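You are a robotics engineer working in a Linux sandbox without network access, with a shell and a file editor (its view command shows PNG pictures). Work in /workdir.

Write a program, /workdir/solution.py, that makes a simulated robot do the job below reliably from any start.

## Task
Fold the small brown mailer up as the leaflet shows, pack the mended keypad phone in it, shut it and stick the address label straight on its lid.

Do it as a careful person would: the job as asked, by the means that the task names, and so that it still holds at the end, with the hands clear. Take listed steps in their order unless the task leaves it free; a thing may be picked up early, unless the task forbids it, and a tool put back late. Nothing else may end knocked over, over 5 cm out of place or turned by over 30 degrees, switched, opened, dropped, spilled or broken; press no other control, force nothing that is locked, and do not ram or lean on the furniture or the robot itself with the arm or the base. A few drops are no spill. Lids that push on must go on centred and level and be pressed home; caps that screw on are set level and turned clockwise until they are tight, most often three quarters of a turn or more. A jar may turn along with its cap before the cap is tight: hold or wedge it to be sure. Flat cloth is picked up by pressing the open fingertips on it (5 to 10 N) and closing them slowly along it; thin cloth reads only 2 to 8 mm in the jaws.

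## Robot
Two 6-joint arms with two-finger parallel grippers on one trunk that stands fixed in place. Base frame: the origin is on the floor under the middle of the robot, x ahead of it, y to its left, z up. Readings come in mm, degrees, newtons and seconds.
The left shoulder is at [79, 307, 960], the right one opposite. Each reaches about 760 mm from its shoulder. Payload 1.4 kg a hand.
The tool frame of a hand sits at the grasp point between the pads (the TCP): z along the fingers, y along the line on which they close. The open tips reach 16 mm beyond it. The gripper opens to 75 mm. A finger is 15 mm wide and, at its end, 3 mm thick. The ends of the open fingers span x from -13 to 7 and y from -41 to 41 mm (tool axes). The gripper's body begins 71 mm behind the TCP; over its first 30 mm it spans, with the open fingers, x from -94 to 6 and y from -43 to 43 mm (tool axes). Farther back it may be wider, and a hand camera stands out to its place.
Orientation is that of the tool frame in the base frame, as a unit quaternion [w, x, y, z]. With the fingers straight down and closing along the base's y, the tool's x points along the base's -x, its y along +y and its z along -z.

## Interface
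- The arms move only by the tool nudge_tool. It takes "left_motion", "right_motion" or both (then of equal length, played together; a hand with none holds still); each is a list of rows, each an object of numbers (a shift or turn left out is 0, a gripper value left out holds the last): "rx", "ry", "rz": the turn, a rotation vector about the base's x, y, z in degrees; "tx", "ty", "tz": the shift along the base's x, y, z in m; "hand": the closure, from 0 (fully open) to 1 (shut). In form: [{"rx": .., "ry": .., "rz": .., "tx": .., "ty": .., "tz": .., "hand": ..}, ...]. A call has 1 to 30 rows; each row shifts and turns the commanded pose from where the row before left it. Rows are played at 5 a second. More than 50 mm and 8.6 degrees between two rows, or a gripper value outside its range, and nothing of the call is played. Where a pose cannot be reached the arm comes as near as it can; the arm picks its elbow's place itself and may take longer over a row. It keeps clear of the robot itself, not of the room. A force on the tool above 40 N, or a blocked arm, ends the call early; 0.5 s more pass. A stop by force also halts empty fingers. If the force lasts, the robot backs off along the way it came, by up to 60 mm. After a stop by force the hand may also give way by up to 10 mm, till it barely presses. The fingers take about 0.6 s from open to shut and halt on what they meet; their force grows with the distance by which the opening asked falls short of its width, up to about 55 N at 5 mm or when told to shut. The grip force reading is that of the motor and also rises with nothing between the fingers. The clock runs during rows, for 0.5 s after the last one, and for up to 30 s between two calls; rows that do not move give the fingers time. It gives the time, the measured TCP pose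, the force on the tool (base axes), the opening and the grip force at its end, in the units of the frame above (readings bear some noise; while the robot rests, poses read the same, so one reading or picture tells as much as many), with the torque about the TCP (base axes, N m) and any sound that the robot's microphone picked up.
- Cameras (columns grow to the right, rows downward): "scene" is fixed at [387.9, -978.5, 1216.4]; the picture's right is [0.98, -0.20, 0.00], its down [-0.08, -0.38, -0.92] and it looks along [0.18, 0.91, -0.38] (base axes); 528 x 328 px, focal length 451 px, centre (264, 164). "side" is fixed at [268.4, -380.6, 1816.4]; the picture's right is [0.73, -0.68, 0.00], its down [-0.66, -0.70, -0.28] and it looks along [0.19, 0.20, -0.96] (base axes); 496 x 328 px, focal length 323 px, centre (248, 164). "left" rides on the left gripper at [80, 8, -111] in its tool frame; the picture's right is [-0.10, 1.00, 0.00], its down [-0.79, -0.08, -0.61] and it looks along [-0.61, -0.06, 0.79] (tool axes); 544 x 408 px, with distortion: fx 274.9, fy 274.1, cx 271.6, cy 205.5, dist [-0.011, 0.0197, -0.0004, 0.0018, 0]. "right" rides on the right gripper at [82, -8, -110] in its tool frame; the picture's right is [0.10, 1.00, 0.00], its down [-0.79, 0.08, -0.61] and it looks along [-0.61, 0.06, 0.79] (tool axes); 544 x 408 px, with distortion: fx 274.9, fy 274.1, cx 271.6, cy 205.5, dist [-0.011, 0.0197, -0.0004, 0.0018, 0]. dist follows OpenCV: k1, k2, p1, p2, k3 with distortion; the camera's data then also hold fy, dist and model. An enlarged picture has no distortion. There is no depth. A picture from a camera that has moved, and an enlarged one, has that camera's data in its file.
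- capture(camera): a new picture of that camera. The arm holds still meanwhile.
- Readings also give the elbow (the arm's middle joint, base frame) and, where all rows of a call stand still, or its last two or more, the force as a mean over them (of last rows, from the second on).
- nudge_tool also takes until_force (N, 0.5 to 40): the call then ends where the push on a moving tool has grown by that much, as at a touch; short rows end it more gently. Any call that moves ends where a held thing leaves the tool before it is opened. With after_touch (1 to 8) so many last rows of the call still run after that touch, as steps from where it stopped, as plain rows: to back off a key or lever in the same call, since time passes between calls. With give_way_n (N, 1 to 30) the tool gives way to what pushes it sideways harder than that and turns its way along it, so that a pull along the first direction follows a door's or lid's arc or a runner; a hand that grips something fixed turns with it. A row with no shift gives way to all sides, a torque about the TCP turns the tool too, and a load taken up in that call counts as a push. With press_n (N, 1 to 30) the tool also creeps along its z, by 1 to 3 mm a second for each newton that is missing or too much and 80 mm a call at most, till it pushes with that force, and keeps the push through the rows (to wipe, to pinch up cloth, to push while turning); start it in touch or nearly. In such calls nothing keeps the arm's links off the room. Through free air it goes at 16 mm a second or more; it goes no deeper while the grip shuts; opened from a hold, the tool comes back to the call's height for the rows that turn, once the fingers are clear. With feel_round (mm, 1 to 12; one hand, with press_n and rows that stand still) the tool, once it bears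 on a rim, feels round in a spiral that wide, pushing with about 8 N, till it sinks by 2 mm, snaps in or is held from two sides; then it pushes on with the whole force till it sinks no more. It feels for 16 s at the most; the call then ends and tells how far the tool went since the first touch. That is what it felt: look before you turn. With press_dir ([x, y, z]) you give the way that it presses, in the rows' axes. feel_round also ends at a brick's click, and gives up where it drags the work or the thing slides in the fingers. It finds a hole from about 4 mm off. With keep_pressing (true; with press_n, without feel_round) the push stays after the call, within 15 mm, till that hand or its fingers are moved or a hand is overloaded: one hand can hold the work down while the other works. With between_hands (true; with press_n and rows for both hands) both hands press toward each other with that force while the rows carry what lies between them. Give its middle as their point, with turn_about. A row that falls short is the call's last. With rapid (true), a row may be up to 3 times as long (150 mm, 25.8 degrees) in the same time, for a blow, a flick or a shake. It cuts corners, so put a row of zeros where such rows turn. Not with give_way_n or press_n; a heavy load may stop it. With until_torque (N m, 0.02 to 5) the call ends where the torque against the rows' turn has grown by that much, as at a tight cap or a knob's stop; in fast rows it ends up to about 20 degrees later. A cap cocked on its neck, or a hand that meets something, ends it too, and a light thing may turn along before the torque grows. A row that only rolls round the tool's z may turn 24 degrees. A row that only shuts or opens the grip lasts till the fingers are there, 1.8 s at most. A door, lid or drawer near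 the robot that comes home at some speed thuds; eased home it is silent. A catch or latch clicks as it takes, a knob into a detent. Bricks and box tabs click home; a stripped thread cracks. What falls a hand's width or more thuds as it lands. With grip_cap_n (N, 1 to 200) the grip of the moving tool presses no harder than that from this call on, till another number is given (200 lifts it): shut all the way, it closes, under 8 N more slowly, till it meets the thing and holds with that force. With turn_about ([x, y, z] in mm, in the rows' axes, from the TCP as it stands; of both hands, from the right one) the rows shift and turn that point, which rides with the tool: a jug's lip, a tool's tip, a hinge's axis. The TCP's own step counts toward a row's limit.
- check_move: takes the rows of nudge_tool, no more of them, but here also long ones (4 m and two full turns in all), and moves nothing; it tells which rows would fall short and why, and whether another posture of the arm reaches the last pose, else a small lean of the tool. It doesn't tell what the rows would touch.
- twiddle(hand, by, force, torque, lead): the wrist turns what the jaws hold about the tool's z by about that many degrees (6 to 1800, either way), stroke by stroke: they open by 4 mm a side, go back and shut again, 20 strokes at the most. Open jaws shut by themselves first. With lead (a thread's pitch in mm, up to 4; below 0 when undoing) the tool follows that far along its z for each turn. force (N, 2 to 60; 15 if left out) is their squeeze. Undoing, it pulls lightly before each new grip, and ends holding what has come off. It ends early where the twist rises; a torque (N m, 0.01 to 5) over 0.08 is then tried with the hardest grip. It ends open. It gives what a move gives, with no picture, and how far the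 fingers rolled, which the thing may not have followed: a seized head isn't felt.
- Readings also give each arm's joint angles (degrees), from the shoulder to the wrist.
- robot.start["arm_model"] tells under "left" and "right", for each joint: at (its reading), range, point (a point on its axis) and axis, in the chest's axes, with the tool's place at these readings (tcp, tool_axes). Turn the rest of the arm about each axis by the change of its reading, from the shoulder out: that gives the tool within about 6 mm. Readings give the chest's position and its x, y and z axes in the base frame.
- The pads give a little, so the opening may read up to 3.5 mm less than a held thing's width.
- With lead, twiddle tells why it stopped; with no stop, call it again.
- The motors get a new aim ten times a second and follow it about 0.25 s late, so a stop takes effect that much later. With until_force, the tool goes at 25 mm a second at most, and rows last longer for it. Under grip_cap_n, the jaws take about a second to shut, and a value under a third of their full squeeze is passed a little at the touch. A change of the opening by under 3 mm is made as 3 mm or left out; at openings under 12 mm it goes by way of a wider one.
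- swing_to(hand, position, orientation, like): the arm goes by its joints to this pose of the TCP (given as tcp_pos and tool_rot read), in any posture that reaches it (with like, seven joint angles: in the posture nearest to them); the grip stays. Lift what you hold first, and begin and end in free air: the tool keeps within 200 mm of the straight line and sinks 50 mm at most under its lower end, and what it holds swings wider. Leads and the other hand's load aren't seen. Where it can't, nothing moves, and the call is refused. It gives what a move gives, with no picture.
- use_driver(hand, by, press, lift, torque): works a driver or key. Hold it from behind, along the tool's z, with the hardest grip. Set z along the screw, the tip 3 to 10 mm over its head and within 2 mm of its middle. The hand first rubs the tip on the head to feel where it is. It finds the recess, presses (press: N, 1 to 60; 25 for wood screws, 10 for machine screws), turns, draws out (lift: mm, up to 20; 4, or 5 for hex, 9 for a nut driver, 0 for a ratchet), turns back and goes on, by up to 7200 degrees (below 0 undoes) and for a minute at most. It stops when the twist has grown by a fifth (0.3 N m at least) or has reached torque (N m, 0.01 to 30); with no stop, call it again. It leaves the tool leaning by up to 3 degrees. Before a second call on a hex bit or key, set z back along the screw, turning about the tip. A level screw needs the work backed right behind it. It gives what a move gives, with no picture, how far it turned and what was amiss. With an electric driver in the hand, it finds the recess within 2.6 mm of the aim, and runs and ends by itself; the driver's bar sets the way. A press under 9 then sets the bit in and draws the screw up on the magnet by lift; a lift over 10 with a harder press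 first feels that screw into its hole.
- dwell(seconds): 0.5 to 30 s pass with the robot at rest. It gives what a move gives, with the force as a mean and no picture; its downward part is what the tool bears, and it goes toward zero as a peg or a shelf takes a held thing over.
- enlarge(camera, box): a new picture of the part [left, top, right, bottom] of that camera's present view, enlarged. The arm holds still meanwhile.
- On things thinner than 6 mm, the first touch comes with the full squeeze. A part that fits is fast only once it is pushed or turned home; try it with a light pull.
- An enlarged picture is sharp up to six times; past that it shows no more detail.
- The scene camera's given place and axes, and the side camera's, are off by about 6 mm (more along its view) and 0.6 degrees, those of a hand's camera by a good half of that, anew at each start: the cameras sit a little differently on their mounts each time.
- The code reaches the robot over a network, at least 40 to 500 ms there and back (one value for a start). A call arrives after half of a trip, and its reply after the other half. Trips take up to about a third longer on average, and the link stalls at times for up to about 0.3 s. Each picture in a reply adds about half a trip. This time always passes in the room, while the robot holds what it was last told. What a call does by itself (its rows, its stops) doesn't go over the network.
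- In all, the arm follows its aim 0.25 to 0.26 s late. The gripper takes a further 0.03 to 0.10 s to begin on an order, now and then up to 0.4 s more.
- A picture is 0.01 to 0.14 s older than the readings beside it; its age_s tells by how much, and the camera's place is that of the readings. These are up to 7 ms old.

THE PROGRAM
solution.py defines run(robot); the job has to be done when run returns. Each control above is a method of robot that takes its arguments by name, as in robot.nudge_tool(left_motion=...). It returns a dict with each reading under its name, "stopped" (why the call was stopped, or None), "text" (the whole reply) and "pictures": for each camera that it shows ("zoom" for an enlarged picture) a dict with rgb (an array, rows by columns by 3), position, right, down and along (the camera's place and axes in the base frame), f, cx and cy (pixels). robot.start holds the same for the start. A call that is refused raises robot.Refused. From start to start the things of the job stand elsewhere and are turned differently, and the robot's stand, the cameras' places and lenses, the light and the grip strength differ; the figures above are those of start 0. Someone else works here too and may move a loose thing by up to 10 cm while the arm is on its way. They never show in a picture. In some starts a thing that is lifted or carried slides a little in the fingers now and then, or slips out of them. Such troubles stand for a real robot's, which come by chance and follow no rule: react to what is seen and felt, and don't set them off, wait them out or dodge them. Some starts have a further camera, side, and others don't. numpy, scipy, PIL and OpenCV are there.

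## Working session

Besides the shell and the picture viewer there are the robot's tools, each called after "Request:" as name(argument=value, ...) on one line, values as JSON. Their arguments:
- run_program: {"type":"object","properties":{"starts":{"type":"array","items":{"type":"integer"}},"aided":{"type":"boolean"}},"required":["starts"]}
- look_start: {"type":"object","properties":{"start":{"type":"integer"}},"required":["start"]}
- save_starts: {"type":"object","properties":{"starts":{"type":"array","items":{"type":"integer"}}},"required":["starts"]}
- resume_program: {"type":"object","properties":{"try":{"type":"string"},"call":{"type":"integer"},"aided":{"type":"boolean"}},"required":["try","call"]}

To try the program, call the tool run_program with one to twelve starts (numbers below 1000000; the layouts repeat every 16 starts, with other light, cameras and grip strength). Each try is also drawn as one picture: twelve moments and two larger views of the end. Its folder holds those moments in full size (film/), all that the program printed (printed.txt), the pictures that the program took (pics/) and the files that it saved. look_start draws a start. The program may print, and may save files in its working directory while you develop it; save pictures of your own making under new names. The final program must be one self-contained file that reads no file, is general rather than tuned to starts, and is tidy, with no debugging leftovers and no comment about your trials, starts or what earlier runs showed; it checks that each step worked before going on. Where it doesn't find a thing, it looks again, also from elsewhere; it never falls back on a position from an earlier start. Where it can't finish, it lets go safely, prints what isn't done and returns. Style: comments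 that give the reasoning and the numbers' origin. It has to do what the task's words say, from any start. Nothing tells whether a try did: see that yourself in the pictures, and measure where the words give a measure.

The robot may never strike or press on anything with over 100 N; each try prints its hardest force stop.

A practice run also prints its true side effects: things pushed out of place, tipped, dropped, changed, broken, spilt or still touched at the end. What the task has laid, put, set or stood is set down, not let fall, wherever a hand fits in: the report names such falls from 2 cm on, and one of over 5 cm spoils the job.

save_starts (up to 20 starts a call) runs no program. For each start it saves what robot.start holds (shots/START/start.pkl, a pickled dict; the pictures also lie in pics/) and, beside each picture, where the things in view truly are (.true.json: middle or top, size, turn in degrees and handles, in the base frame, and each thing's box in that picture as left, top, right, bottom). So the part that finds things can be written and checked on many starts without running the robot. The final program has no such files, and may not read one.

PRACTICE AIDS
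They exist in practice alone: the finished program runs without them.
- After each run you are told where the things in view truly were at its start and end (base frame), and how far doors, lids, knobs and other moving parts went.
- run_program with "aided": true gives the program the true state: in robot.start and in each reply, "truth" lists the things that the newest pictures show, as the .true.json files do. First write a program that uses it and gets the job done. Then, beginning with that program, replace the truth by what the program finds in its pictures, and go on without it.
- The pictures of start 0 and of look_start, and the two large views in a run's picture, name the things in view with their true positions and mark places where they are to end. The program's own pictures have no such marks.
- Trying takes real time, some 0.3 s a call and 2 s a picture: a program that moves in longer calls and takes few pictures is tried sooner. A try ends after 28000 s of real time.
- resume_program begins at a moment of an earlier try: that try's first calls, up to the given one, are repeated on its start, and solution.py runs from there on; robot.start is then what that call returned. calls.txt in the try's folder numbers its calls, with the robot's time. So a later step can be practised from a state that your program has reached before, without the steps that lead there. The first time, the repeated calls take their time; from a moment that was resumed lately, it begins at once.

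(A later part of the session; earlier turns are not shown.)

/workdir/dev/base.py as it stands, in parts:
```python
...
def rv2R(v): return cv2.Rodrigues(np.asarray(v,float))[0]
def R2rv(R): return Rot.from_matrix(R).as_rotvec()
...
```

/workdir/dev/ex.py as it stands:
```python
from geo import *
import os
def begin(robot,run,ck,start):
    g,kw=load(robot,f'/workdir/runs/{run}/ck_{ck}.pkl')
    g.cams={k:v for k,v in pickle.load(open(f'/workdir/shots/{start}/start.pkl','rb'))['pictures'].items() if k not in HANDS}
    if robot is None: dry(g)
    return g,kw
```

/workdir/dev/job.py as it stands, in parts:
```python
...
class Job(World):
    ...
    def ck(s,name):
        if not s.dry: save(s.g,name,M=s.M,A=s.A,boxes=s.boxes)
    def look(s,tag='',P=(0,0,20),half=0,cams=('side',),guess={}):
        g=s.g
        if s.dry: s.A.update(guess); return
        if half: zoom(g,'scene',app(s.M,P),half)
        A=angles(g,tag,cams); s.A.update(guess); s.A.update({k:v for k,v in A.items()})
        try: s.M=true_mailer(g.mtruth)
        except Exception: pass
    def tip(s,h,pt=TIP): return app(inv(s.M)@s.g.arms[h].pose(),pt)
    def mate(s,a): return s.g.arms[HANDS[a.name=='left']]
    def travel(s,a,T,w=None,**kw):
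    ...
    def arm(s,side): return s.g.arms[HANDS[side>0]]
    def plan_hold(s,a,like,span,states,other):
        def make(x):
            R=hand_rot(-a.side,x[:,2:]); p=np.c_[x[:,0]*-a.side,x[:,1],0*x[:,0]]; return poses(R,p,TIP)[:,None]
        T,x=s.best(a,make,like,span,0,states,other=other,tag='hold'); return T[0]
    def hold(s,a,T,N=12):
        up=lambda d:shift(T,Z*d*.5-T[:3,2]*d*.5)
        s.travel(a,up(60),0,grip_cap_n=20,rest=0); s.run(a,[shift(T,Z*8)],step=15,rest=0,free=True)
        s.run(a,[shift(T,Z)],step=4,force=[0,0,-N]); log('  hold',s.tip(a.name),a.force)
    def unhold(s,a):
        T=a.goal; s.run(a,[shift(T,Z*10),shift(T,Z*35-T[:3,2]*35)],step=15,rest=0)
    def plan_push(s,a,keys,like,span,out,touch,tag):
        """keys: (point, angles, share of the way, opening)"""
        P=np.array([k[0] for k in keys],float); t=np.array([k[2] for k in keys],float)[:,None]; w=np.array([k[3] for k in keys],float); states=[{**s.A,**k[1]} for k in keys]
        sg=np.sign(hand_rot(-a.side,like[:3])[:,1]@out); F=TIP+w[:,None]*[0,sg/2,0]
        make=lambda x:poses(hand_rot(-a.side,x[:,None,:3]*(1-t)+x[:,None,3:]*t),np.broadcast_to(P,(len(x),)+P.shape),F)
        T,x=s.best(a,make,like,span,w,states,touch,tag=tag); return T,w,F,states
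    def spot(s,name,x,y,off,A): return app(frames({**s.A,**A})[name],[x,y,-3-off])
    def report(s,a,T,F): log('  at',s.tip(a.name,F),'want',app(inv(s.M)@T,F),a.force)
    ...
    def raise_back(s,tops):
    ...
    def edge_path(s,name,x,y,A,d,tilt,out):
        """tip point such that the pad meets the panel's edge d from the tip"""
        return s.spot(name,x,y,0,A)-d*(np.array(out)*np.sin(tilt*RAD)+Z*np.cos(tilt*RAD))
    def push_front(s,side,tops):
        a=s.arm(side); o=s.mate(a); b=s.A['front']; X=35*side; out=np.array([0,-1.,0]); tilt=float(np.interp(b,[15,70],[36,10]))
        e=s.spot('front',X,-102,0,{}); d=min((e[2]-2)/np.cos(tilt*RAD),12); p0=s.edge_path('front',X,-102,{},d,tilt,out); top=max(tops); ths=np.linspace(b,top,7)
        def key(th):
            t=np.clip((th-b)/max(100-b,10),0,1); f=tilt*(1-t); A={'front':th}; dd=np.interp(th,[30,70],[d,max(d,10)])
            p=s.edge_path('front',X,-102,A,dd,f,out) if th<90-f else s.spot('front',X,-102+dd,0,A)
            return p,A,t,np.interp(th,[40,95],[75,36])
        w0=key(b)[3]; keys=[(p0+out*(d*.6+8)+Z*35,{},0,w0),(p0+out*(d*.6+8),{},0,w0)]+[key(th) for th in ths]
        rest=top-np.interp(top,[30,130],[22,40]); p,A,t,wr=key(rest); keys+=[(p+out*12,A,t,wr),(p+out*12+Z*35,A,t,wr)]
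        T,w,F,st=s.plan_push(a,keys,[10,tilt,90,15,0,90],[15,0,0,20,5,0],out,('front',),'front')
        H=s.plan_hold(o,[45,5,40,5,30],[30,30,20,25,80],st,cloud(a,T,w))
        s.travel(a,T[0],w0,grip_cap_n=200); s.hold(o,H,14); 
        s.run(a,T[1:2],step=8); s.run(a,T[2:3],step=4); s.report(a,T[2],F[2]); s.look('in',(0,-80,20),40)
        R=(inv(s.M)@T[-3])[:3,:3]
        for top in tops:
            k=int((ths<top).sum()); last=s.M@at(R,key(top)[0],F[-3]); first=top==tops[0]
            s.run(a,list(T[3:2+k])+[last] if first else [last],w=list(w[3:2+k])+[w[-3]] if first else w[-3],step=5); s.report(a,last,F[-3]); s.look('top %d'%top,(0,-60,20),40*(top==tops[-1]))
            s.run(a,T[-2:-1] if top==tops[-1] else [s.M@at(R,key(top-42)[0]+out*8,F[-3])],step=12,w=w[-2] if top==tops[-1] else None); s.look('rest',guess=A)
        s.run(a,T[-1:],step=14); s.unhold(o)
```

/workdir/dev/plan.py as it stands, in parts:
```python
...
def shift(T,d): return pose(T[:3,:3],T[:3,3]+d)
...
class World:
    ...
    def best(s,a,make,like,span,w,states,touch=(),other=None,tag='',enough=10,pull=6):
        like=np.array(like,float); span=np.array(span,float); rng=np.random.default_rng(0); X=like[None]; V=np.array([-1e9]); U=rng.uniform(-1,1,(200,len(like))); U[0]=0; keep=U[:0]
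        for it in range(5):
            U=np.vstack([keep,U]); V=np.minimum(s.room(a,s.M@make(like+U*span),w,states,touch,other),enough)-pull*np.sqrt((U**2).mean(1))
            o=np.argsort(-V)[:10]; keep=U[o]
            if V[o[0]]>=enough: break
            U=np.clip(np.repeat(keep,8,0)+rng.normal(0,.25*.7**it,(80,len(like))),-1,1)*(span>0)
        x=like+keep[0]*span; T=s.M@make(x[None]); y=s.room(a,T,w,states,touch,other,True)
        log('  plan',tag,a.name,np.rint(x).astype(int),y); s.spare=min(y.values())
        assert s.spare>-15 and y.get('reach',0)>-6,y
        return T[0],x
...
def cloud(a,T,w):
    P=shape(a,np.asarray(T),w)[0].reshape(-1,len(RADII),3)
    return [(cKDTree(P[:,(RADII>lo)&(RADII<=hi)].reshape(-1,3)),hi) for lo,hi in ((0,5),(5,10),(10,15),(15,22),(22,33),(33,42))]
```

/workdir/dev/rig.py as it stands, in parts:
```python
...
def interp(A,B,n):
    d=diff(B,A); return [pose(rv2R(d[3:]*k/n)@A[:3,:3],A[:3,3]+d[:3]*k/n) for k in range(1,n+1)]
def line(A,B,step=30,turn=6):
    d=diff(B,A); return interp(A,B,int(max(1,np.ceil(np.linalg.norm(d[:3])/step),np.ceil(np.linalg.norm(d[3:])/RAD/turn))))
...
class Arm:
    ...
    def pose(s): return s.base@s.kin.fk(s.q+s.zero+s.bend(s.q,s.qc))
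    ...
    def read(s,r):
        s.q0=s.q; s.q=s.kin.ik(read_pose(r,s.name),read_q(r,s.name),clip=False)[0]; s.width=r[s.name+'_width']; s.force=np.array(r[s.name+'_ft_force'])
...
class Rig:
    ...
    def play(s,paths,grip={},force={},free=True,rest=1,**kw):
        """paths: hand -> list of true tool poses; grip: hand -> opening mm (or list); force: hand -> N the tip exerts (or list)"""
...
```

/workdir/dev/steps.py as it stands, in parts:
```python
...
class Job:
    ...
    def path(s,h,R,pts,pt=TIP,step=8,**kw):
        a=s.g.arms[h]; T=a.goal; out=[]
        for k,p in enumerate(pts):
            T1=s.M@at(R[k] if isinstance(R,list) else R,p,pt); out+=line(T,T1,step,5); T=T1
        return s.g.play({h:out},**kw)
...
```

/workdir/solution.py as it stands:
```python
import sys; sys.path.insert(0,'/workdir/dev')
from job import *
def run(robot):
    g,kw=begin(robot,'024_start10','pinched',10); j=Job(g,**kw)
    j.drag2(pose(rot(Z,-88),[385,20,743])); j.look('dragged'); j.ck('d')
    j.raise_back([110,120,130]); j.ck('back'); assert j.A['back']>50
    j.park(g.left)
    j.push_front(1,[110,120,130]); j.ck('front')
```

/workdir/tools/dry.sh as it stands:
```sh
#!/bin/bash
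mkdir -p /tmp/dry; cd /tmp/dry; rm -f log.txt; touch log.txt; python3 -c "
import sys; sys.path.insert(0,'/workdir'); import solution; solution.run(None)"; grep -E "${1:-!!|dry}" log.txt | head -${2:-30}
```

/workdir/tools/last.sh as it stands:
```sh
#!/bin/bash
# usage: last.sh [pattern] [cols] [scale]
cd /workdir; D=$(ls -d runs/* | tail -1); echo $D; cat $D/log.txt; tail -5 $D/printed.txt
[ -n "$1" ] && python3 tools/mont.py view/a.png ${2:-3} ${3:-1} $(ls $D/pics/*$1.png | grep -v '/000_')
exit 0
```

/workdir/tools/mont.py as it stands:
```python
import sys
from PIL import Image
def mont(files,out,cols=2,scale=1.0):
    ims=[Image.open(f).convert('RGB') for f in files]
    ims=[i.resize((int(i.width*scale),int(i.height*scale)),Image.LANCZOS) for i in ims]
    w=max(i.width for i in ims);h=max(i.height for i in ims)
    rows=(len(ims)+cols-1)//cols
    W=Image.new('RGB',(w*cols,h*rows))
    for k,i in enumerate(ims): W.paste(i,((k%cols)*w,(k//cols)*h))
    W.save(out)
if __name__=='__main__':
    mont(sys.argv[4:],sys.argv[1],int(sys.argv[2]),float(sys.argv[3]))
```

```bash
cd /workdir && mkdir -p /tmp/dry && cat > tools/scan.py <<'E'
import sys,os; sys.path.insert(0,'/workdir/dev'); os.chdir('/tmp/dry')
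from job import *
import plan
class Done(Exception): pass
def scan(step,A,xs,ys,yaws,nplans):
    g,kw=begin(None,'024_start10','pinched',10)
    for yaw in yaws:
        for x in xs:
            row=[]
            for y in ys:
                j=Job(g,pose(rot(Z,yaw),[x,y,743]),A); res=[]
                def best(*a,**k):
                    try: out=World.best(j,*a,**k)
                    except AssertionError: res.append('%s%d'%(j.worst[:3],j.spare)); raise Done
                    res.append('%s%d'%(j.worst[:3],min(j.spare,10)))
                    if len(res)==nplans: raise Done
                    return out
                j.best=best; j.travel=j.run=j.report=j.hold=lambda *a,**k:0
                try: step(j)
                except Done: pass
                row.append('%-20s'%' '.join(res))
            print(yaw,x,'|',*row)
E
sed -i 's/s.spare=min(y.values())$/s.spare=min(y.values()); s.worst=min(y,key=y.get)/' dev/plan.py
python3 - <<'E'
import sys; sys.path.insert(0,'/workdir/tools')
from scan import *
scan(lambda j:j.raise_back([130]),{'front':22,'Lin':20,'Rin':20},(340,390,440),(-60,20,100),(-90,-75,-60),2)
E
```

```text
-90 340 | Lwi-6 Rwi2           Lwi-8 tru4           Lwi-10              
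-90 390 | Lwi-6 fro10          Lwi-10               Lwi-10              
-90 440 | rea-8                rea-13               rea-29              
-75 340 | Lwi-6 tuc7           Lwi-6 tru6           Lwi-8 lid7          
-75 390 | Lwi-6 fro10          Lwi-6 fro10          Lwi-7               
-75 440 | Lwi-6 fro10          Lwi-6 fro10          Lwi-8               
-60 340 | Lwi-7 tuc9           Lwi-7 fro9           Lwi-7 tuc10         
-60 390 | Lwi-6 tuc8           Lwi-6 tuc8           Lwi-6 fro10         
-60 440 | Lwi-6 rea9           Lwi-6 tuc10          Lwi-6 Rfe9          
```

```bash
cd /workdir && sed -i 's/pose(rot(Z,-88),\[385,20,743\])/pose(rot(Z,-72),[410,25,743])/' solution.py && tools/dry.sh 'plan|!!|room|aim'
```

```text
  plan back left [ 71 -27   7  55  -7  -3] {'Lwing': -7, 'phone': -6, 'table': -1}
  plan hold right [ 55 -30  28  38 100] {'Rwing': 10, 'front': 10, 'tuck': 10}
  !! travel left {'phone': -6, 'table': -1, 'reach': 13}
  plan hold right [ 35 -89  10  10  40] {'table': 25, 'trunk': 75, 'other': 88}
  plan front right [10 33 90 15  5 90] {'tuck': -1, 'front': 18, 'Rfear': 23}
  plan hold left [74 13 40 12 87] {'front': 11, 'Lfear': 11, 'Lwing': 12}
```

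Request:
resume_program(try="024_start10", call=142, aided=true)

```text
start 10: the program crashed; ended at 262 s after 40 calls; force stops 1, the hardest at 40 N; side effects: none; picture: runs/025_start10/film.png
truly, at the start (base frame, mm): small brown mailer middle [401.0, 29.0, 741.0], turned -82.0 degrees; mended keypad phone middle [525.0, 246.0, 748.0], turned -43.0 degrees; small brown mailer inside top [405.0, 29.0, 743.0], turned -82.0 degrees; address label middle [524.0, -251.0, 815.0], turned -97.0 degrees; small brown mailer left inner wall middle [376.0, 199.0, 741.0], turned to 0.0 degrees (shut 90.0, open 0.0); small brown mailer left wall top middle [380.0, 172.0, 741.0], turned to 0.0 degrees (shut 90.0, open 0.0); label feeder middle [562.0, -256.0, 777.0], turned -97.0 degrees; small brown mailer left front ear middle [309.0, 130.0, 741.0], turned to -0.0 degrees (shut 90.0, open 0.0); small brown mailer left outer wall middle [384.0, 145.0, 741.0], turned to 0.0 degrees (shut 90.0, open 0.0); small brown mailer right inner wall middle [425.0, -141.0, 741.0], turned to 0.0 degrees (shut 90.0, open 0.0); small brown mailer right front ear middle [341.0, -94.0, 741.0], turned to -0.0 degrees (shut 90.0, open 0.0); small brown mailer right wall top middle [421.0, -115.0, 741.0], turned to 0.0 degrees (shut 90.0, open 0.0); small brown mailer left back ear middle [461.0, 151.0, 741.0], turned to 0.0 degrees (shut 90.0, open 0.0)
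truly, at the end (base frame, mm): small brown mailer middle [366.0, -45.0, 741.0], turned -26.0 degrees; mended keypad phone middle [448.0, 310.0, 748.0], turned 0.0 degrees; small brown mailer inside top [368.0, -41.0, 743.0], turned -26.0 degrees; address label middle [524.0, -251.0, 815.0], turned -97.0 degrees; small brown mailer tuck flap middle [449.0, 124.0, 851.0], turned to -0.0 degrees (shut 90.0, open 0.0); small brown mailer lid middle [424.0, 74.0, 805.0], turned to 1.0 degrees (shut 90.0, open 0.0); small brown mailer right lid wing middle [514.0, 31.0, 806.0], turned to 0.0 degrees (shut 90.0, open 0.0); small brown mailer back wall middle [398.0, 21.0, 757.0], turned to 38.5 degrees (shut 90.0, open 0.0); small brown mailer left lid wing middle [335.0, 117.0, 808.0], turned to 8.7 degrees (shut 90.0, open 0.0); small brown mailer right back ear middle [499.0, -30.0, 756.0], turned to 0.1 degrees (shut 90.0, open 0.0); small brown mailer right outer wall middle [472.0, -97.0, 742.0], turned to 0.9 degrees (shut 90.0, open 0.0); small brown mailer left back ear middle [296.0, 69.0, 756.0], turned to 1.1 degrees (shut 90.0, open 0.0); small brown mailer right wall top middle [496.0, -109.0, 742.0], turned to 0.5 degrees (shut 90.0, open 0.0); small brown mailer right inner wall middle [518.0, -119.0, 752.0], turned to 23.8 degrees (shut 90.0, open 0.0); small brown mailer front wall middle [333.0, -113.0, 749.0], turned to 19.3 degrees (shut 90.0, open 0.0); small brown mailer left outer wall middle [261.0, 7.0, 742.0], turned to 0.3 degrees (shut 90.0, open 0.0)
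truly, parts that move: small brown mailer left inner wall turns from 90 (shut) to 0 (open) degrees: 0 at the start, 0 to 48 on the way, 20.1 at the end; small brown mailer left wall top turns from 90 (shut) to 0 (open) degrees: 0 at the start, 0 to 12.2 on the way, 0.4 at the end; small brown mailer left front ear turns from 90 (shut) to 0 (open) degrees: -0 at the start, -0 to 0.1 on the way, 0.1 at the end; small brown mailer left outer wall turns from 90 (shut) to 0 (open) degrees: 0 at the start, -0.1 to 0.7 on the way, 0.3 at the end; small brown mailer right inner wall turns from 90 (shut) to 0 (open) degrees: 0 at the start, -0.1 to 54 on the way, 23.8 at the end; small brown mailer right front ear turns from 90 (shut) to 0 (open) degrees: -0 at the start, -0 to 0.6 on the way, 0.5 at the end; small brown mailer right wall top turns from 90 (shut) to 0 (open) degrees: 0 at the start, 0 to 10.8 on the way, 0.5 at the end; small brown mailer left back ear turns from 90 (shut) to 0 (open) degrees: 0 at the start, 0 to 1.2 on the way, 1.1 at the end
Traceback (most recent call last):
  File "solution.py", line 6, in run
    j.raise_back([110,120,130]); j.ck('back'); assert j.A['back']>50
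                                                      ^^^^^^^^^^^^^^
AssertionError
```

```bash
cd /workdir && tools/last.sh zoom 4 0.75
```

```text
runs/025_start10
  drag left [-44.7  -2.4   0.3] want [-41.   -3.3   0. ] [6.2 0.1 3.8]
  drag right [48.4 14.4  0.9] want [34.1  7.9  0. ] [-8.2 -2.6  3.6]
   [dragged #150] ([411.0, 28.0, 742.0], -76.0, 0) Lin=20 Rin=23 front=22 | seen 12
== checkpoint d call 150 t 218.5
  plan back left [ 73 -21   0  57  -2  -6] {'Lwing': -7, 'phone': -6, 'table': -4}
  plan hold right [ 36 -19  18  46  87] {'tuck': 9, 'front': 11, 'lid': 11}
  !! travel left {'phone': -6, 'table': -4, 'reach': 12}
  plan hold right [ 35 -89  10  10  40] {'table': 25, 'trunk': 64, 'other': 88}
   [seesaw #155] ([411.0, 29.0, 755.0], -76.0, 15) Lin=20 Rin=23 front=14 | seen 12
   [propped #159] ([414.0, 25.0, 762.0], -78.0, 20) Lwing=1 front=18 | seen 12
  hold [ 30.3 -19.7   0.4] [-1.2 -1.1 17.8]
   [held #164] ([419.0, 24.0, 749.0], -80.0, 8) Lwing=21 Rin=23 Rout=2 back=13 front=19 lid=4 | seen 12
  at [-93.8 100.1  58.7] want [-82.2  88.6  71.2] [ 7.8  4.1 -5.6]
   [ #167] ([416.0, 25.0, 745.0], -78.0, 4) Lin=20 Lwing=21 Rout=1 back=42 front=19 lid=6 | seen 12
  at [-76.8  65.7  50.8] want [-70.   43.2  41.4] [ 5.9  3.  -0.5]
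   [top 110 #169] ([414.0, 24.0, 741.0], -77.0, 0) Lin=20 Lwing=9 back=82 front=19 lid=3 | seen 12
   [rest #171] ([414.0, 24.0, 741.0], -77.0, 0) Lin=20 Lwing=15 back=67 front=19 lid=3 | seen 12
  note#172 stops so far: 1, the hardest at 40 N | stopped in row 7 (right hand): the force on the tool passed its limit at 40 N (the readings are from after the stop); the commanded pose is now the measured one
  at [-77.1  62.4  38.3] want [-70.   35.9  38.9] [-3.8 -0.6  0.8]
   [top 120 #173] ([407.0, 24.0, 741.0], -72.0, 0) Lbear=1 Lin=20 Lwing=15 back=75 front=19 lid=3 | seen 12
   [rest #175] ([401.0, 24.0, 744.0], -66.0, 2) Lbear=1 Lin=20 Lwing=12 back=63 front=19 lid=4 | seen 12
  at [-72.8  31.   31.2] want [-70.   29.2  35.1] [ 2.5  1.5 -4.9]
   [top 130 #178] ([366.0, -9.0, 744.0], -42.0, 1) Lbear=1 Lwing=9 Rout=1 back=52 front=19 lid=2 | seen 12
   [rest #180] ([357.0, -43.0, 744.0], -20.0, 2) Lbear=1 Lwing=9 Rout=1 back=50 front=19 lid=2 | seen 12
== checkpoint back call 182 t 262.1
  File "solution.py", line 6, in run
    j.raise_back([110,120,130]); j.ck('back'); assert j.A['back']>50
                                                      ^^^^^^^^^^^^^^
AssertionError
```

View /workdir/view/a.png

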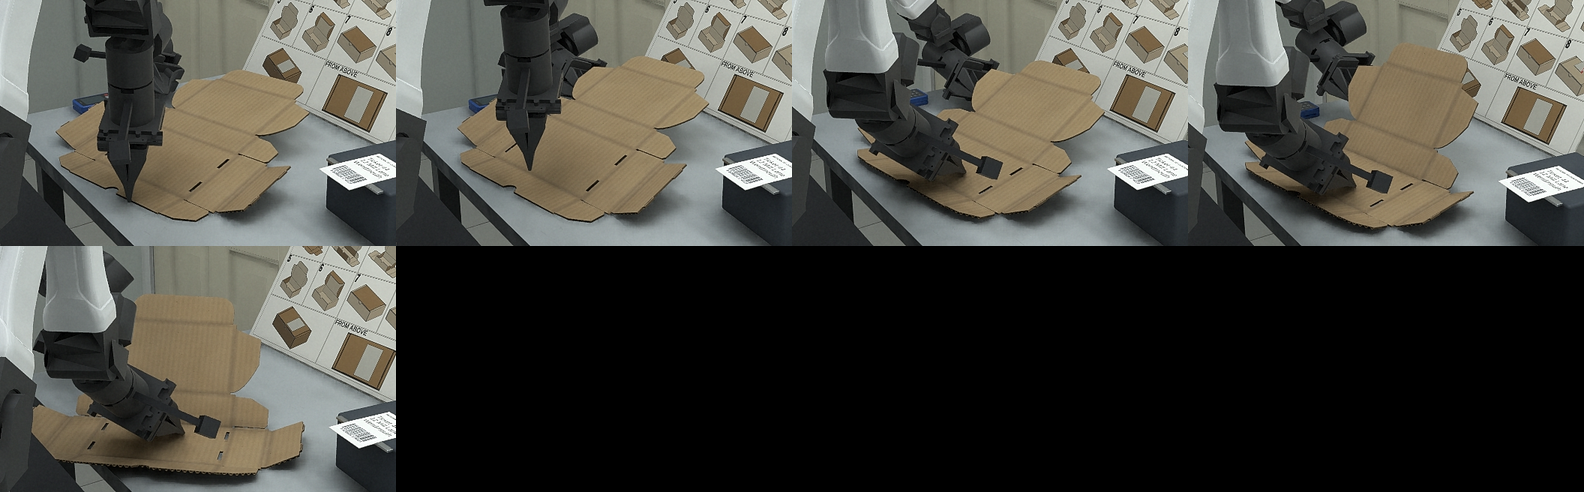

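```bash
cd /workdir && python3 - <<'E'
s=open('dev/job.py').read()
a=s.index("    def push_front")
s=s[:a]+'''    def drive(s,a,Ts,pt,dirs,N,w=None,step=6,tol=2,n=3):
        """push through Ts with the load N along dirs fed forward, then make up what the tip still lacks"""
        T=a.goal; path=[]; gr=[]; F=[]; w0=75*(1-a.grip); w=np.broadcast_to(w0 if w is None else w,len(Ts)); N=np.broadcast_to(N,len(Ts)); f0=np.zeros(3)
        for k,T1 in enumerate(Ts):
            seg=line(T,T1,step,5); f=s.M[:3,:3]@dirs[k]*N[k]; path+=seg; gr+=list(np.linspace(w0,w[k],len(seg)+1)[1:]); F+=[[*x,*pt] for x in np.linspace(f0,f,len(seg)+1)[1:]]; T=T1; w0=w[k]; f0=f
        s.g.play({a.name:path},grip={a.name:gr},force={a.name:F},free=False); u=s.M[:3,:3]@dirs[-1]; more=0; es=[]
        for _ in range(n+1):
            e=(app(T,pt)-app(a.pose(),pt))@u; es.append(e)
            if e<tol or s.dry or len(es)>n: break
            more+=min(e,12); s.g.play({a.name:[shift(T,u*more)]},force={a.name:F[-1]},free=False)
        log('  drive short',np.array(es),'err',s.M[:3,:3].T@(app(a.pose(),pt)-app(T,pt)),a.force,s.mate(a).force)
    def push_front(s,side,tops,X=25):
        a=s.arm(side); o=s.mate(a); b=s.A['front']; X=X*side; out=np.array([0,-1.,0]); tilt=float(np.interp(b,[15,70],[36,10]))
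        e=s.spot('front',X,-102,0,{}); d=min((e[2]-2)/np.cos(tilt*RAD),12); p0=s.edge_path('front',X,-102,{},d,tilt,out); top=max(tops); ths=np.linspace(b,top,9)
        def key(th):
            t=np.clip((th-b)/max(100-b,10),0,1); f=tilt*(1-t); A={'front':th}; dd=np.interp(th,[30,70],[d,max(d,12)])
            p=s.edge_path('front',X,-102,A,dd,f,out) if th<90-f else s.spot('front',X,-102+dd,0,A)
            return p,A,t,np.interp(th,[40,95],[75,36])
        w0=key(b)[3]; keys=[(p0+out*(d*.6+8)+Z*35,{},0,w0),(p0+out*(d*.6+8),{},0,w0)]+[key(th) for th in ths]
        rest=.6*top-10; p,A,t,wr=key(rest); keys+=[(p+out*12,A,t,wr),(p+out*12+Z*35,A,t,wr)]
        T,w,F,st=s.plan_push(a,keys,[10,tilt,90,15,0,90],[15,0,0,20,5,0],out,('front',),'front')
        H=s.plan_hold(o,[30,10,40,5,30],[30,25,20,25,80],st,cloud(a,T,w))
        s.travel(a,T[0],w0,grip_cap_n=200); s.hold(o,H,15); s.run(a,T[1:2],step=8); s.run(a,T[2:3],step=4); s.report(a,T[2],F[2])
        R0,R1=[(inv(s.M)@T[k])[:3,:3] for k in (2,-3)]; sg=np.sign(F[0][1])
        def state(th,off=0):
            p,A,t,w=key(th); R=rv2R(R2rv(R1@R0.T)*t)@R0; n=np.array([0,np.sin(th*RAD),np.cos(th*RAD)]); return s.M@at(R,p-n*off,TIP+[0,sg*w/2,0]),w,n
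        for top in tops:
            K=[state(th) for th in np.linspace(b,top,int((top-b)/12)+2)[1:]]
            s.drive(a,[k[0] for k in K],TIP+[0,sg*K[-1][1]/2,0],[k[2] for k in K],np.minimum(np.arange(1,len(K)+1)*2.5,5),[k[1] for k in K]); s.look('top %d'%top,(0,-60,20),40*(top==tops[-1]))
            b=.55*top-12; K=[state(th,6) for th in np.linspace(top,b,5)[1:]]
            s.run(a,[k[0] for k in K],step=10,w=[k[1] for k in K]); s.look('rest',guess=A)
        s.run(a,[shift(a.goal,Z*40)],step=14); s.unhold(o)
'''
open('dev/job.py','w').write(s)
E
cat > solution.py <<'E'
import sys; sys.path.insert(0,'/workdir/dev')
from job import *
def run(robot):
    g,kw=begin(robot,'025_start10','d',10); j=Job(g,**kw)
    j.push_front(1,[70,90,110,130,145,160]); j.ck('front')
E
tools/dry.sh 'plan|!!|room|aim'
```

```text
  plan front right [10 33 90 15  0 90] {'front': 16, 'Rfear': 19, 'table': 23}
  plan hold left [36 14 43  6  7] {'front': 12, 'other': 12, 'table': 14}
```

Request:
resume_program(try="025_start10", call=150, aided=true)

```text
start 10: the program ran to its end; ended at 275 s after 33 calls; force stops 0; side effects: none; picture: runs/026_start10/film.png
truly, at the start (base frame, mm): small brown mailer middle [401.0, 29.0, 741.0], turned -82.0 degrees; mended keypad phone middle [525.0, 246.0, 748.0], turned -43.0 degrees; small brown mailer inside top [405.0, 29.0, 743.0], turned -82.0 degrees; address label middle [524.0, -251.0, 815.0], turned -97.0 degrees; small brown mailer left inner wall middle [376.0, 199.0, 741.0], turned to 0.0 degrees (shut 90.0, open 0.0); small brown mailer left wall top middle [380.0, 172.0, 741.0], turned to 0.0 degrees (shut 90.0, open 0.0); label feeder middle [562.0, -256.0, 777.0], turned -97.0 degrees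; small brown mailer left front ear middle [309.0, 130.0, 741.0], turned to -0.0 degrees (shut 90.0, open 0.0); small brown mailer left outer wall middle [384.0, 145.0, 741.0], turned to 0.0 degrees (shut 90.0, open 0.0); small brown mailer right inner wall middle [425.0, -141.0, 741.0], turned to 0.0 degrees (shut 90.0, open 0.0); small brown mailer right front ear middle [341.0, -94.0, 741.0], turned to -0.0 degrees (shut 90.0, open 0.0); small brown mailer right wall top middle [421.0, -115.0, 741.0], turned to 0.0 degrees (shut 90.0, open 0.0); small brown mailer left back ear middle [461.0, 151.0, 741.0], turned to 0.0 degrees (shut 90.0, open 0.0)
truly, at the end (base frame, mm): small brown mailer middle [441.0, 30.0, 741.0], turned -56.0 degrees; mended keypad phone middle [448.0, 310.0, 748.0], turned 0.0 degrees; small brown mailer inside top [444.0, 32.0, 743.0], turned -56.0 degrees; address label middle [524.0, -251.0, 815.0], turned -97.0 degrees; small brown mailer left outer wall middle [375.0, 127.0, 742.0], turned to 0.2 degrees (shut 90.0, open 0.0); small brown mailer front wall middle [382.0, -10.0, 758.0], turned to 43.8 degrees (shut 90.0, open 0.0); small brown mailer left wall top middle [360.0, 150.0, 742.0], turned to 0.5 degrees (shut 90.0, open 0.0); small brown mailer left back ear middle [441.0, 167.0, 742.0], turned to 0.3 degrees (shut 90.0, open 0.0); small brown mailer left front ear middle [319.0, 84.0, 757.0], turned to 0.1 degrees (shut 90.0, open 0.0); small brown mailer left inner wall middle [346.0, 171.0, 750.0], turned to 20.3 degrees (shut 90.0, open 0.0); small brown mailer right front ear middle [446.0, -103.0, 757.0], turned to 0.0 degrees (shut 90.0, open 0.0); small brown mailer back wall middle [506.0, 74.0, 741.0], turned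 to -0.0 degrees (shut 90.0, open 0.0); small brown mailer right outer wall middle [506.0, -68.0, 742.0], turned to 0.0 degrees (shut 90.0, open 0.0); small brown mailer right wall top middle [522.0, -90.0, 742.0], turned to 0.5 degrees (shut 90.0, open 0.0); small brown mailer left lid wing middle [515.0, 199.0, 742.0], turned to 0.0 degrees (shut 90.0, open 0.0); small brown mailer right inner wall middle [536.0, -111.0, 751.0], turned to 23.8 degrees (shut 90.0, open 0.0)
truly, parts that move: small brown mailer left inner wall turns from 90 (shut) to 0 (open) degrees: 0 at the start, 0 to 20.3 on the way, 20.3 at the end; small brown mailer left wall top turns from 90 (shut) to 0 (open) degrees: 0 at the start, 0 to 0.5 on the way, 0.5 at the end; small brown mailer left front ear turns from 90 (shut) to 0 (open) degrees: -0 at the start, -0 to 0.1 on the way, 0.1 at the end; small brown mailer left outer wall turns from 90 (shut) to 0 (open) degrees: 0 at the start, 0 to 0.3 on the way, 0.2 at the end; small brown mailer right inner wall turns from 90 (shut) to 0 (open) degrees: 0 at the start, 0 to 23.9 on the way, 23.8 at the end; small brown mailer right front ear turns from 90 (shut) to 0 (open) degrees: -0 at the start, -0 to -0 on the way, 0 at the end; small brown mailer right wall top turns from 90 (shut) to 0 (open) degrees: 0 at the start, 0 to 0.6 on the way, 0.5 at the end; small brown mailer left back ear turns from 90 (shut) to 0 (open) degrees: 0 at the start, 0 to 0.3 on the way, 0.3 at the end
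```

```bash
cd /workdir && tools/last.sh zoom 4 1
```

```text
runs/026_start10
  plan front right [10 33 90 15  0 90] {'front': 16, 'Rfear': 19, 'table': 23}
  plan hold left [36 14 43  6  7] {'front': 12, 'other': 12, 'table': 14}
  hold [-41.   15.6  -1.1] [-0.7  4.2 21.3]
  at [ 21.4 -93.1   6.8] want [ 25.  -92.6   5. ] [-4.4 -4.9  1.7]
  drive short [-13.6] err [ 1.1 13.4  2.9] [-7.3 -6.  -2.9] [-1.1  2.8 18.5]
   [top 70 #158] ([420.0, 27.0, 741.0], -71.0, 0) Lin=20 front=71 | seen 12
   [rest #160] ([420.0, 27.0, 741.0], -71.0, 0) Lin=20 front=34 | seen 12
  drive short [-16.3] err [-4.  16.3  6.2] [-9.1 -5.3  0.9] [-0.6  3.  16.5]
   [top 90 #162] ([439.0, 28.0, 741.0], -62.0, 0) Lin=20 front=80 | seen 12
   [rest #164] ([439.0, 28.0, 741.0], -62.0, 0) Lin=20 front=40 | seen 12
  drive short [-11.3] err [-0.1 13.8  4.9] [-10.7  -6.7   1.4] [ 0.9  2.2 16.1]
   [top 110 #166] ([447.0, 29.0, 741.0], -57.0, 0) Lin=20 front=110 | seen 12
   [rest #168] ([447.0, 29.0, 741.0], -57.0, 0) Lin=20 front=56 | seen 12
  drive short [-24.] err [-1.  30.7 -0.7] [-8.5 -4.1  0.5] [ 0.9  3.2 15.9]
   [top 130 #170] ([449.0, 30.0, 741.0], -56.0, 0) Lin=20 Rin=23 front=56 | seen 12
   [rest #172] ([449.0, 30.0, 741.0], -56.0, 0) Lin=20 front=43 | seen 12
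  drive short [-16.9] err [-0.2 20.3 -6.4] [-8.2 -5.3  0.9] [-0.3  2.3 17.3]
   [top 145 #174] ([449.0, 30.0, 741.0], -56.0, 0) Lin=20 Rin=23 front=43 | seen 12
   [rest #176] ([449.0, 30.0, 741.0], -56.0, 0) Lin=20 front=43 | seen 12
  drive short [-12.7] err [ 0.3 10.5 -9.7] [-9.2 -5.3  1.7] [ 0.1  2.9 16.9]
   [top 160 #179] ([449.0, 30.0, 741.0], -56.0, 0) Lin=20 Rin=23 front=43 | seen 12
   [rest #181] ([449.0, 30.0, 741.0], -56.0, 0) Lin=20 front=43 | seen 12
== checkpoint front call 183 t 274.9
```

```bash
cd /workdir && python3 - <<'E'
s=open('dev/job.py').read()
s=s.replace("a.force,s.mate(a).force)","a.force,'holder',s.mate(a).tip(),s.mate(a).force)")
s=s.replace("log('  hold',s.tip(a.name),a.force)","log('  hold',s.tip(a.name),a.tip(),a.force)")
s=s.replace("H=s.plan_hold(o,[30,10,40,5,30],[30,25,20,25,80],st,cloud(a,T,w))","H=s.plan_hold(o,[10,20,25,-10,60],[30,20,20,25,80],st,cloud(a,T,w))")
s=s.replace("s.hold(o,H,15); s.run(a,T[1:2],step=8)","s.hold(o,H,22); s.run(a,T[1:2],step=8)")
s=s.replace("np.minimum(np.arange(1,len(K)+1)*2.5,5)","np.minimum(np.arange(1,len(K)+1)*1,2)")
s=s.replace("[10,tilt,90,15,0,90],[15,0,0,20,5,0]","[20,tilt,90,25,5,90],[15,0,0,20,5,0]").replace("def push_front(s,side,tops,X=25)","def push_front(s,side,tops,X=22)")
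s=s.replace("b=.55*top-12;","b=.58*(top-13)-4;")
open('dev/job.py','w').write(s)
E
sed -i 's/\[70,90,110,130,145,160\]/[90,120,140,155,168]/' solution.py; tools/dry.sh 'plan|!!|room|aim'
```

```text
  plan front right [20 33 90 25  5 90] {'front': 16, 'Rfear': 19, 'table': 22}
  plan hold left [ 17  25  34 -23  41] {'other': 10, 'table': 16, 'front': 17}
```

Request:
resume_program(try="025_start10", call=150, aided=true)

```text
start 10: the program ran to its end; ended at 285 s after 41 calls; force stops 0; side effects: none; picture: runs/027_start10/film.png
truly, at the start (base frame, mm): small brown mailer middle [401.0, 29.0, 741.0], turned -82.0 degrees; mended keypad phone middle [525.0, 246.0, 748.0], turned -43.0 degrees; small brown mailer inside top [405.0, 29.0, 743.0], turned -82.0 degrees; address label middle [524.0, -251.0, 815.0], turned -97.0 degrees; small brown mailer left inner wall middle [376.0, 199.0, 741.0], turned to 0.0 degrees (shut 90.0, open 0.0); small brown mailer left wall top middle [380.0, 172.0, 741.0], turned to 0.0 degrees (shut 90.0, open 0.0); label feeder middle [562.0, -256.0, 777.0], turned -97.0 degrees; small brown mailer left front ear middle [309.0, 130.0, 741.0], turned to -0.0 degrees (shut 90.0, open 0.0); small brown mailer left outer wall middle [384.0, 145.0, 741.0], turned to 0.0 degrees (shut 90.0, open 0.0); small brown mailer right inner wall middle [425.0, -141.0, 741.0], turned to 0.0 degrees (shut 90.0, open 0.0); small brown mailer right front ear middle [341.0, -94.0, 741.0], turned to -0.0 degrees (shut 90.0, open 0.0); small brown mailer right wall top middle [421.0, -115.0, 741.0], turned to 0.0 degrees (shut 90.0, open 0.0); small brown mailer left back ear middle [461.0, 151.0, 741.0], turned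 to 0.0 degrees (shut 90.0, open 0.0)
truly, at the end (base frame, mm): small brown mailer middle [411.0, 28.0, 742.0], turned -76.0 degrees; mended keypad phone middle [448.0, 310.0, 748.0], turned 0.0 degrees; small brown mailer inside top [414.0, 29.0, 743.0], turned -76.0 degrees; address label middle [524.0, -251.0, 815.0], turned -97.0 degrees; small brown mailer front wall middle [360.0, 15.0, 765.0], turned to 93.1 degrees (shut 90.0, open 0.0); small brown mailer back wall middle [486.0, 47.0, 742.0], turned to 0.0 degrees (shut 90.0, open 0.0); small brown mailer left back ear middle [457.0, 157.0, 742.0], turned to 0.3 degrees (shut 90.0, open 0.0); small brown mailer left outer wall middle [381.0, 142.0, 742.0], turned to 0.0 degrees (shut 90.0, open 0.0); small brown mailer right front ear middle [372.0, -93.0, 765.0], turned to -40.1 degrees (shut 90.0, open 0.0); small brown mailer left wall top middle [374.0, 168.0, 742.0], turned to 0.5 degrees (shut 90.0, open 0.0); small brown mailer left front ear middle [318.0, 115.0, 765.0], turned to -40.1 degrees (shut 90.0, open 0.0); small brown mailer lid middle [560.0, 66.0, 742.0], turned to -0.0 degrees (shut 90.0, open 0.0); small brown mailer right outer wall middle [440.0, -86.0, 742.0], turned to 0.0 degrees (shut 90.0, open 0.0); small brown mailer left lid wing middle [537.0, 163.0, 742.0], turned to 0.0 degrees (shut 90.0, open 0.0); small brown mailer left inner wall middle [368.0, 193.0, 750.0], turned to 20.3 degrees (shut 90.0, open 0.0); small brown mailer right wall top middle [447.0, -112.0, 742.0], turned to 0.5 degrees (shut 90.0, open 0.0)
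truly, parts that move: small brown mailer left inner wall turns from 90 (shut) to 0 (open) degrees: 0 at the start, 0 to 20.3 on the way, 20.3 at the end; small brown mailer left wall top turns from 90 (shut) to 0 (open) degrees: 0 at the start, 0 to 0.5 on the way, 0.5 at the end; small brown mailer left front ear turns from 90 (shut) to 0 (open) degrees: -0 at the start, -78.1 to 0.1 on the way, -40.1 at the end; small brown mailer left outer wall turns from 90 (shut) to 0 (open) degrees: 0 at the start, 0 to 0 on the way, 0 at the end; small brown mailer right inner wall turns from 90 (shut) to 0 (open) degrees: 0 at the start, 0 to 23.9 on the way, 23.9 at the end; small brown mailer right front ear turns from 90 (shut) to 0 (open) degrees: -0 at the start, -78.1 to -0 on the way, -40.1 at the end; small brown mailer right wall top turns from 90 (shut) to 0 (open) degrees: 0 at the start, 0 to 0.6 on the way, 0.5 at the end; small brown mailer left back ear turns from 90 (shut) to 0 (open) degrees: 0 at the start, 0 to 0.3 on the way, 0.3 at the end
```

```bash
cd /workdir && tools/last.sh zoom 4 1
```

```text
runs/027_start10
  plan front right [20 33 90 25  5 90] {'front': 16, 'Rfear': 19, 'table': 22}
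  plan hold left [ 17  25  34 -23  41] {'other': 10, 'table': 16, 'front': 17}
  hold [-21.8  25.2  -3.4] [430.2  55.2 739.6] [-2.1  1.8 24.9]
  at [ 17.2 -93.6   6.5] want [ 22.  -92.6   5. ] [-4.  -2.4  1.8]
  drive short [7.2 3.1 0.5] err [-5.3 -0.5  0.6] [-10.6  -5.3   1.3] holder [430.4  55.3 739.6] [ 0.7  0.9 24. ]
   [top 90 #160] ([411.0, 28.0, 741.0], -76.0, 0) Lin=20 front=84 | seen 12
   [rest #162] ([411.0, 28.0, 741.0], -76.0, 0) Lin=20 front=42 | seen 12
  drive short [14.6  8.8  2.9 -1. ] err [-3.6 -3.9 -8.8] [-12.7  -3.6   5.9] holder [430.4  55.2 739.5] [ 0.9  1.8 23.9]
   [top 120 #167] ([411.0, 28.0, 741.0], -76.0, 0) Lin=20 front=116 | seen 12
   [rest #169] ([411.0, 28.0, 741.0], -76.0, 0) Lin=20 front=59 | seen 12
  drive short [9.7 1.8] err [-2.5 -0.4  2.1] [-9.9 -5.5  7.1] holder [430.4  55.3 739.6] [ 0.4  0.7 25.2]
   [top 140 #172] ([411.0, 28.0, 741.0], -76.0, 0) Lfear=-3 Lin=20 Rfear=-3 front=136 | seen 12
   [rest #174] ([411.0, 28.0, 741.0], -76.0, 0) Lfear=-1 Lin=20 Rfear=-1 front=70 | seen 12
  drive short [12.3  8.7  5.6  3.3] err [-3.2  2.2  4.6] [-4.6 -2.1 19.3] holder [430.5  55.2 739.5] [ 0.9  0.8 23. ]
   [top 155 #179] ([411.0, 28.0, 741.0], -76.0, 0) Lfear=-37 Lin=20 Rfear=-37 front=149 | seen 12
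   [rest #181] ([411.0, 28.0, 741.0], -76.0, 0) Lfear=-27 Lin=20 Rfear=-27 front=85 | seen 12
  drive short [14.1  8.5  5.6  5. ] err [-3.9  5.3  6.2] [-9.5 -7.2 19.1] holder [430.6  55.2 739.5] [ 0.4  2.1 24.4]
   [top 168 #187] ([411.0, 28.0, 741.0], -76.0, 0) Lfear=-78 Lin=20 Rfear=-78 front=160 | seen 12
   [rest #189] ([411.0, 28.0, 741.0], -76.0, 0) Lfear=-40 Lin=20 Rfear=-40 front=93 | seen 12
== checkpoint front call 191 t 284.7
```

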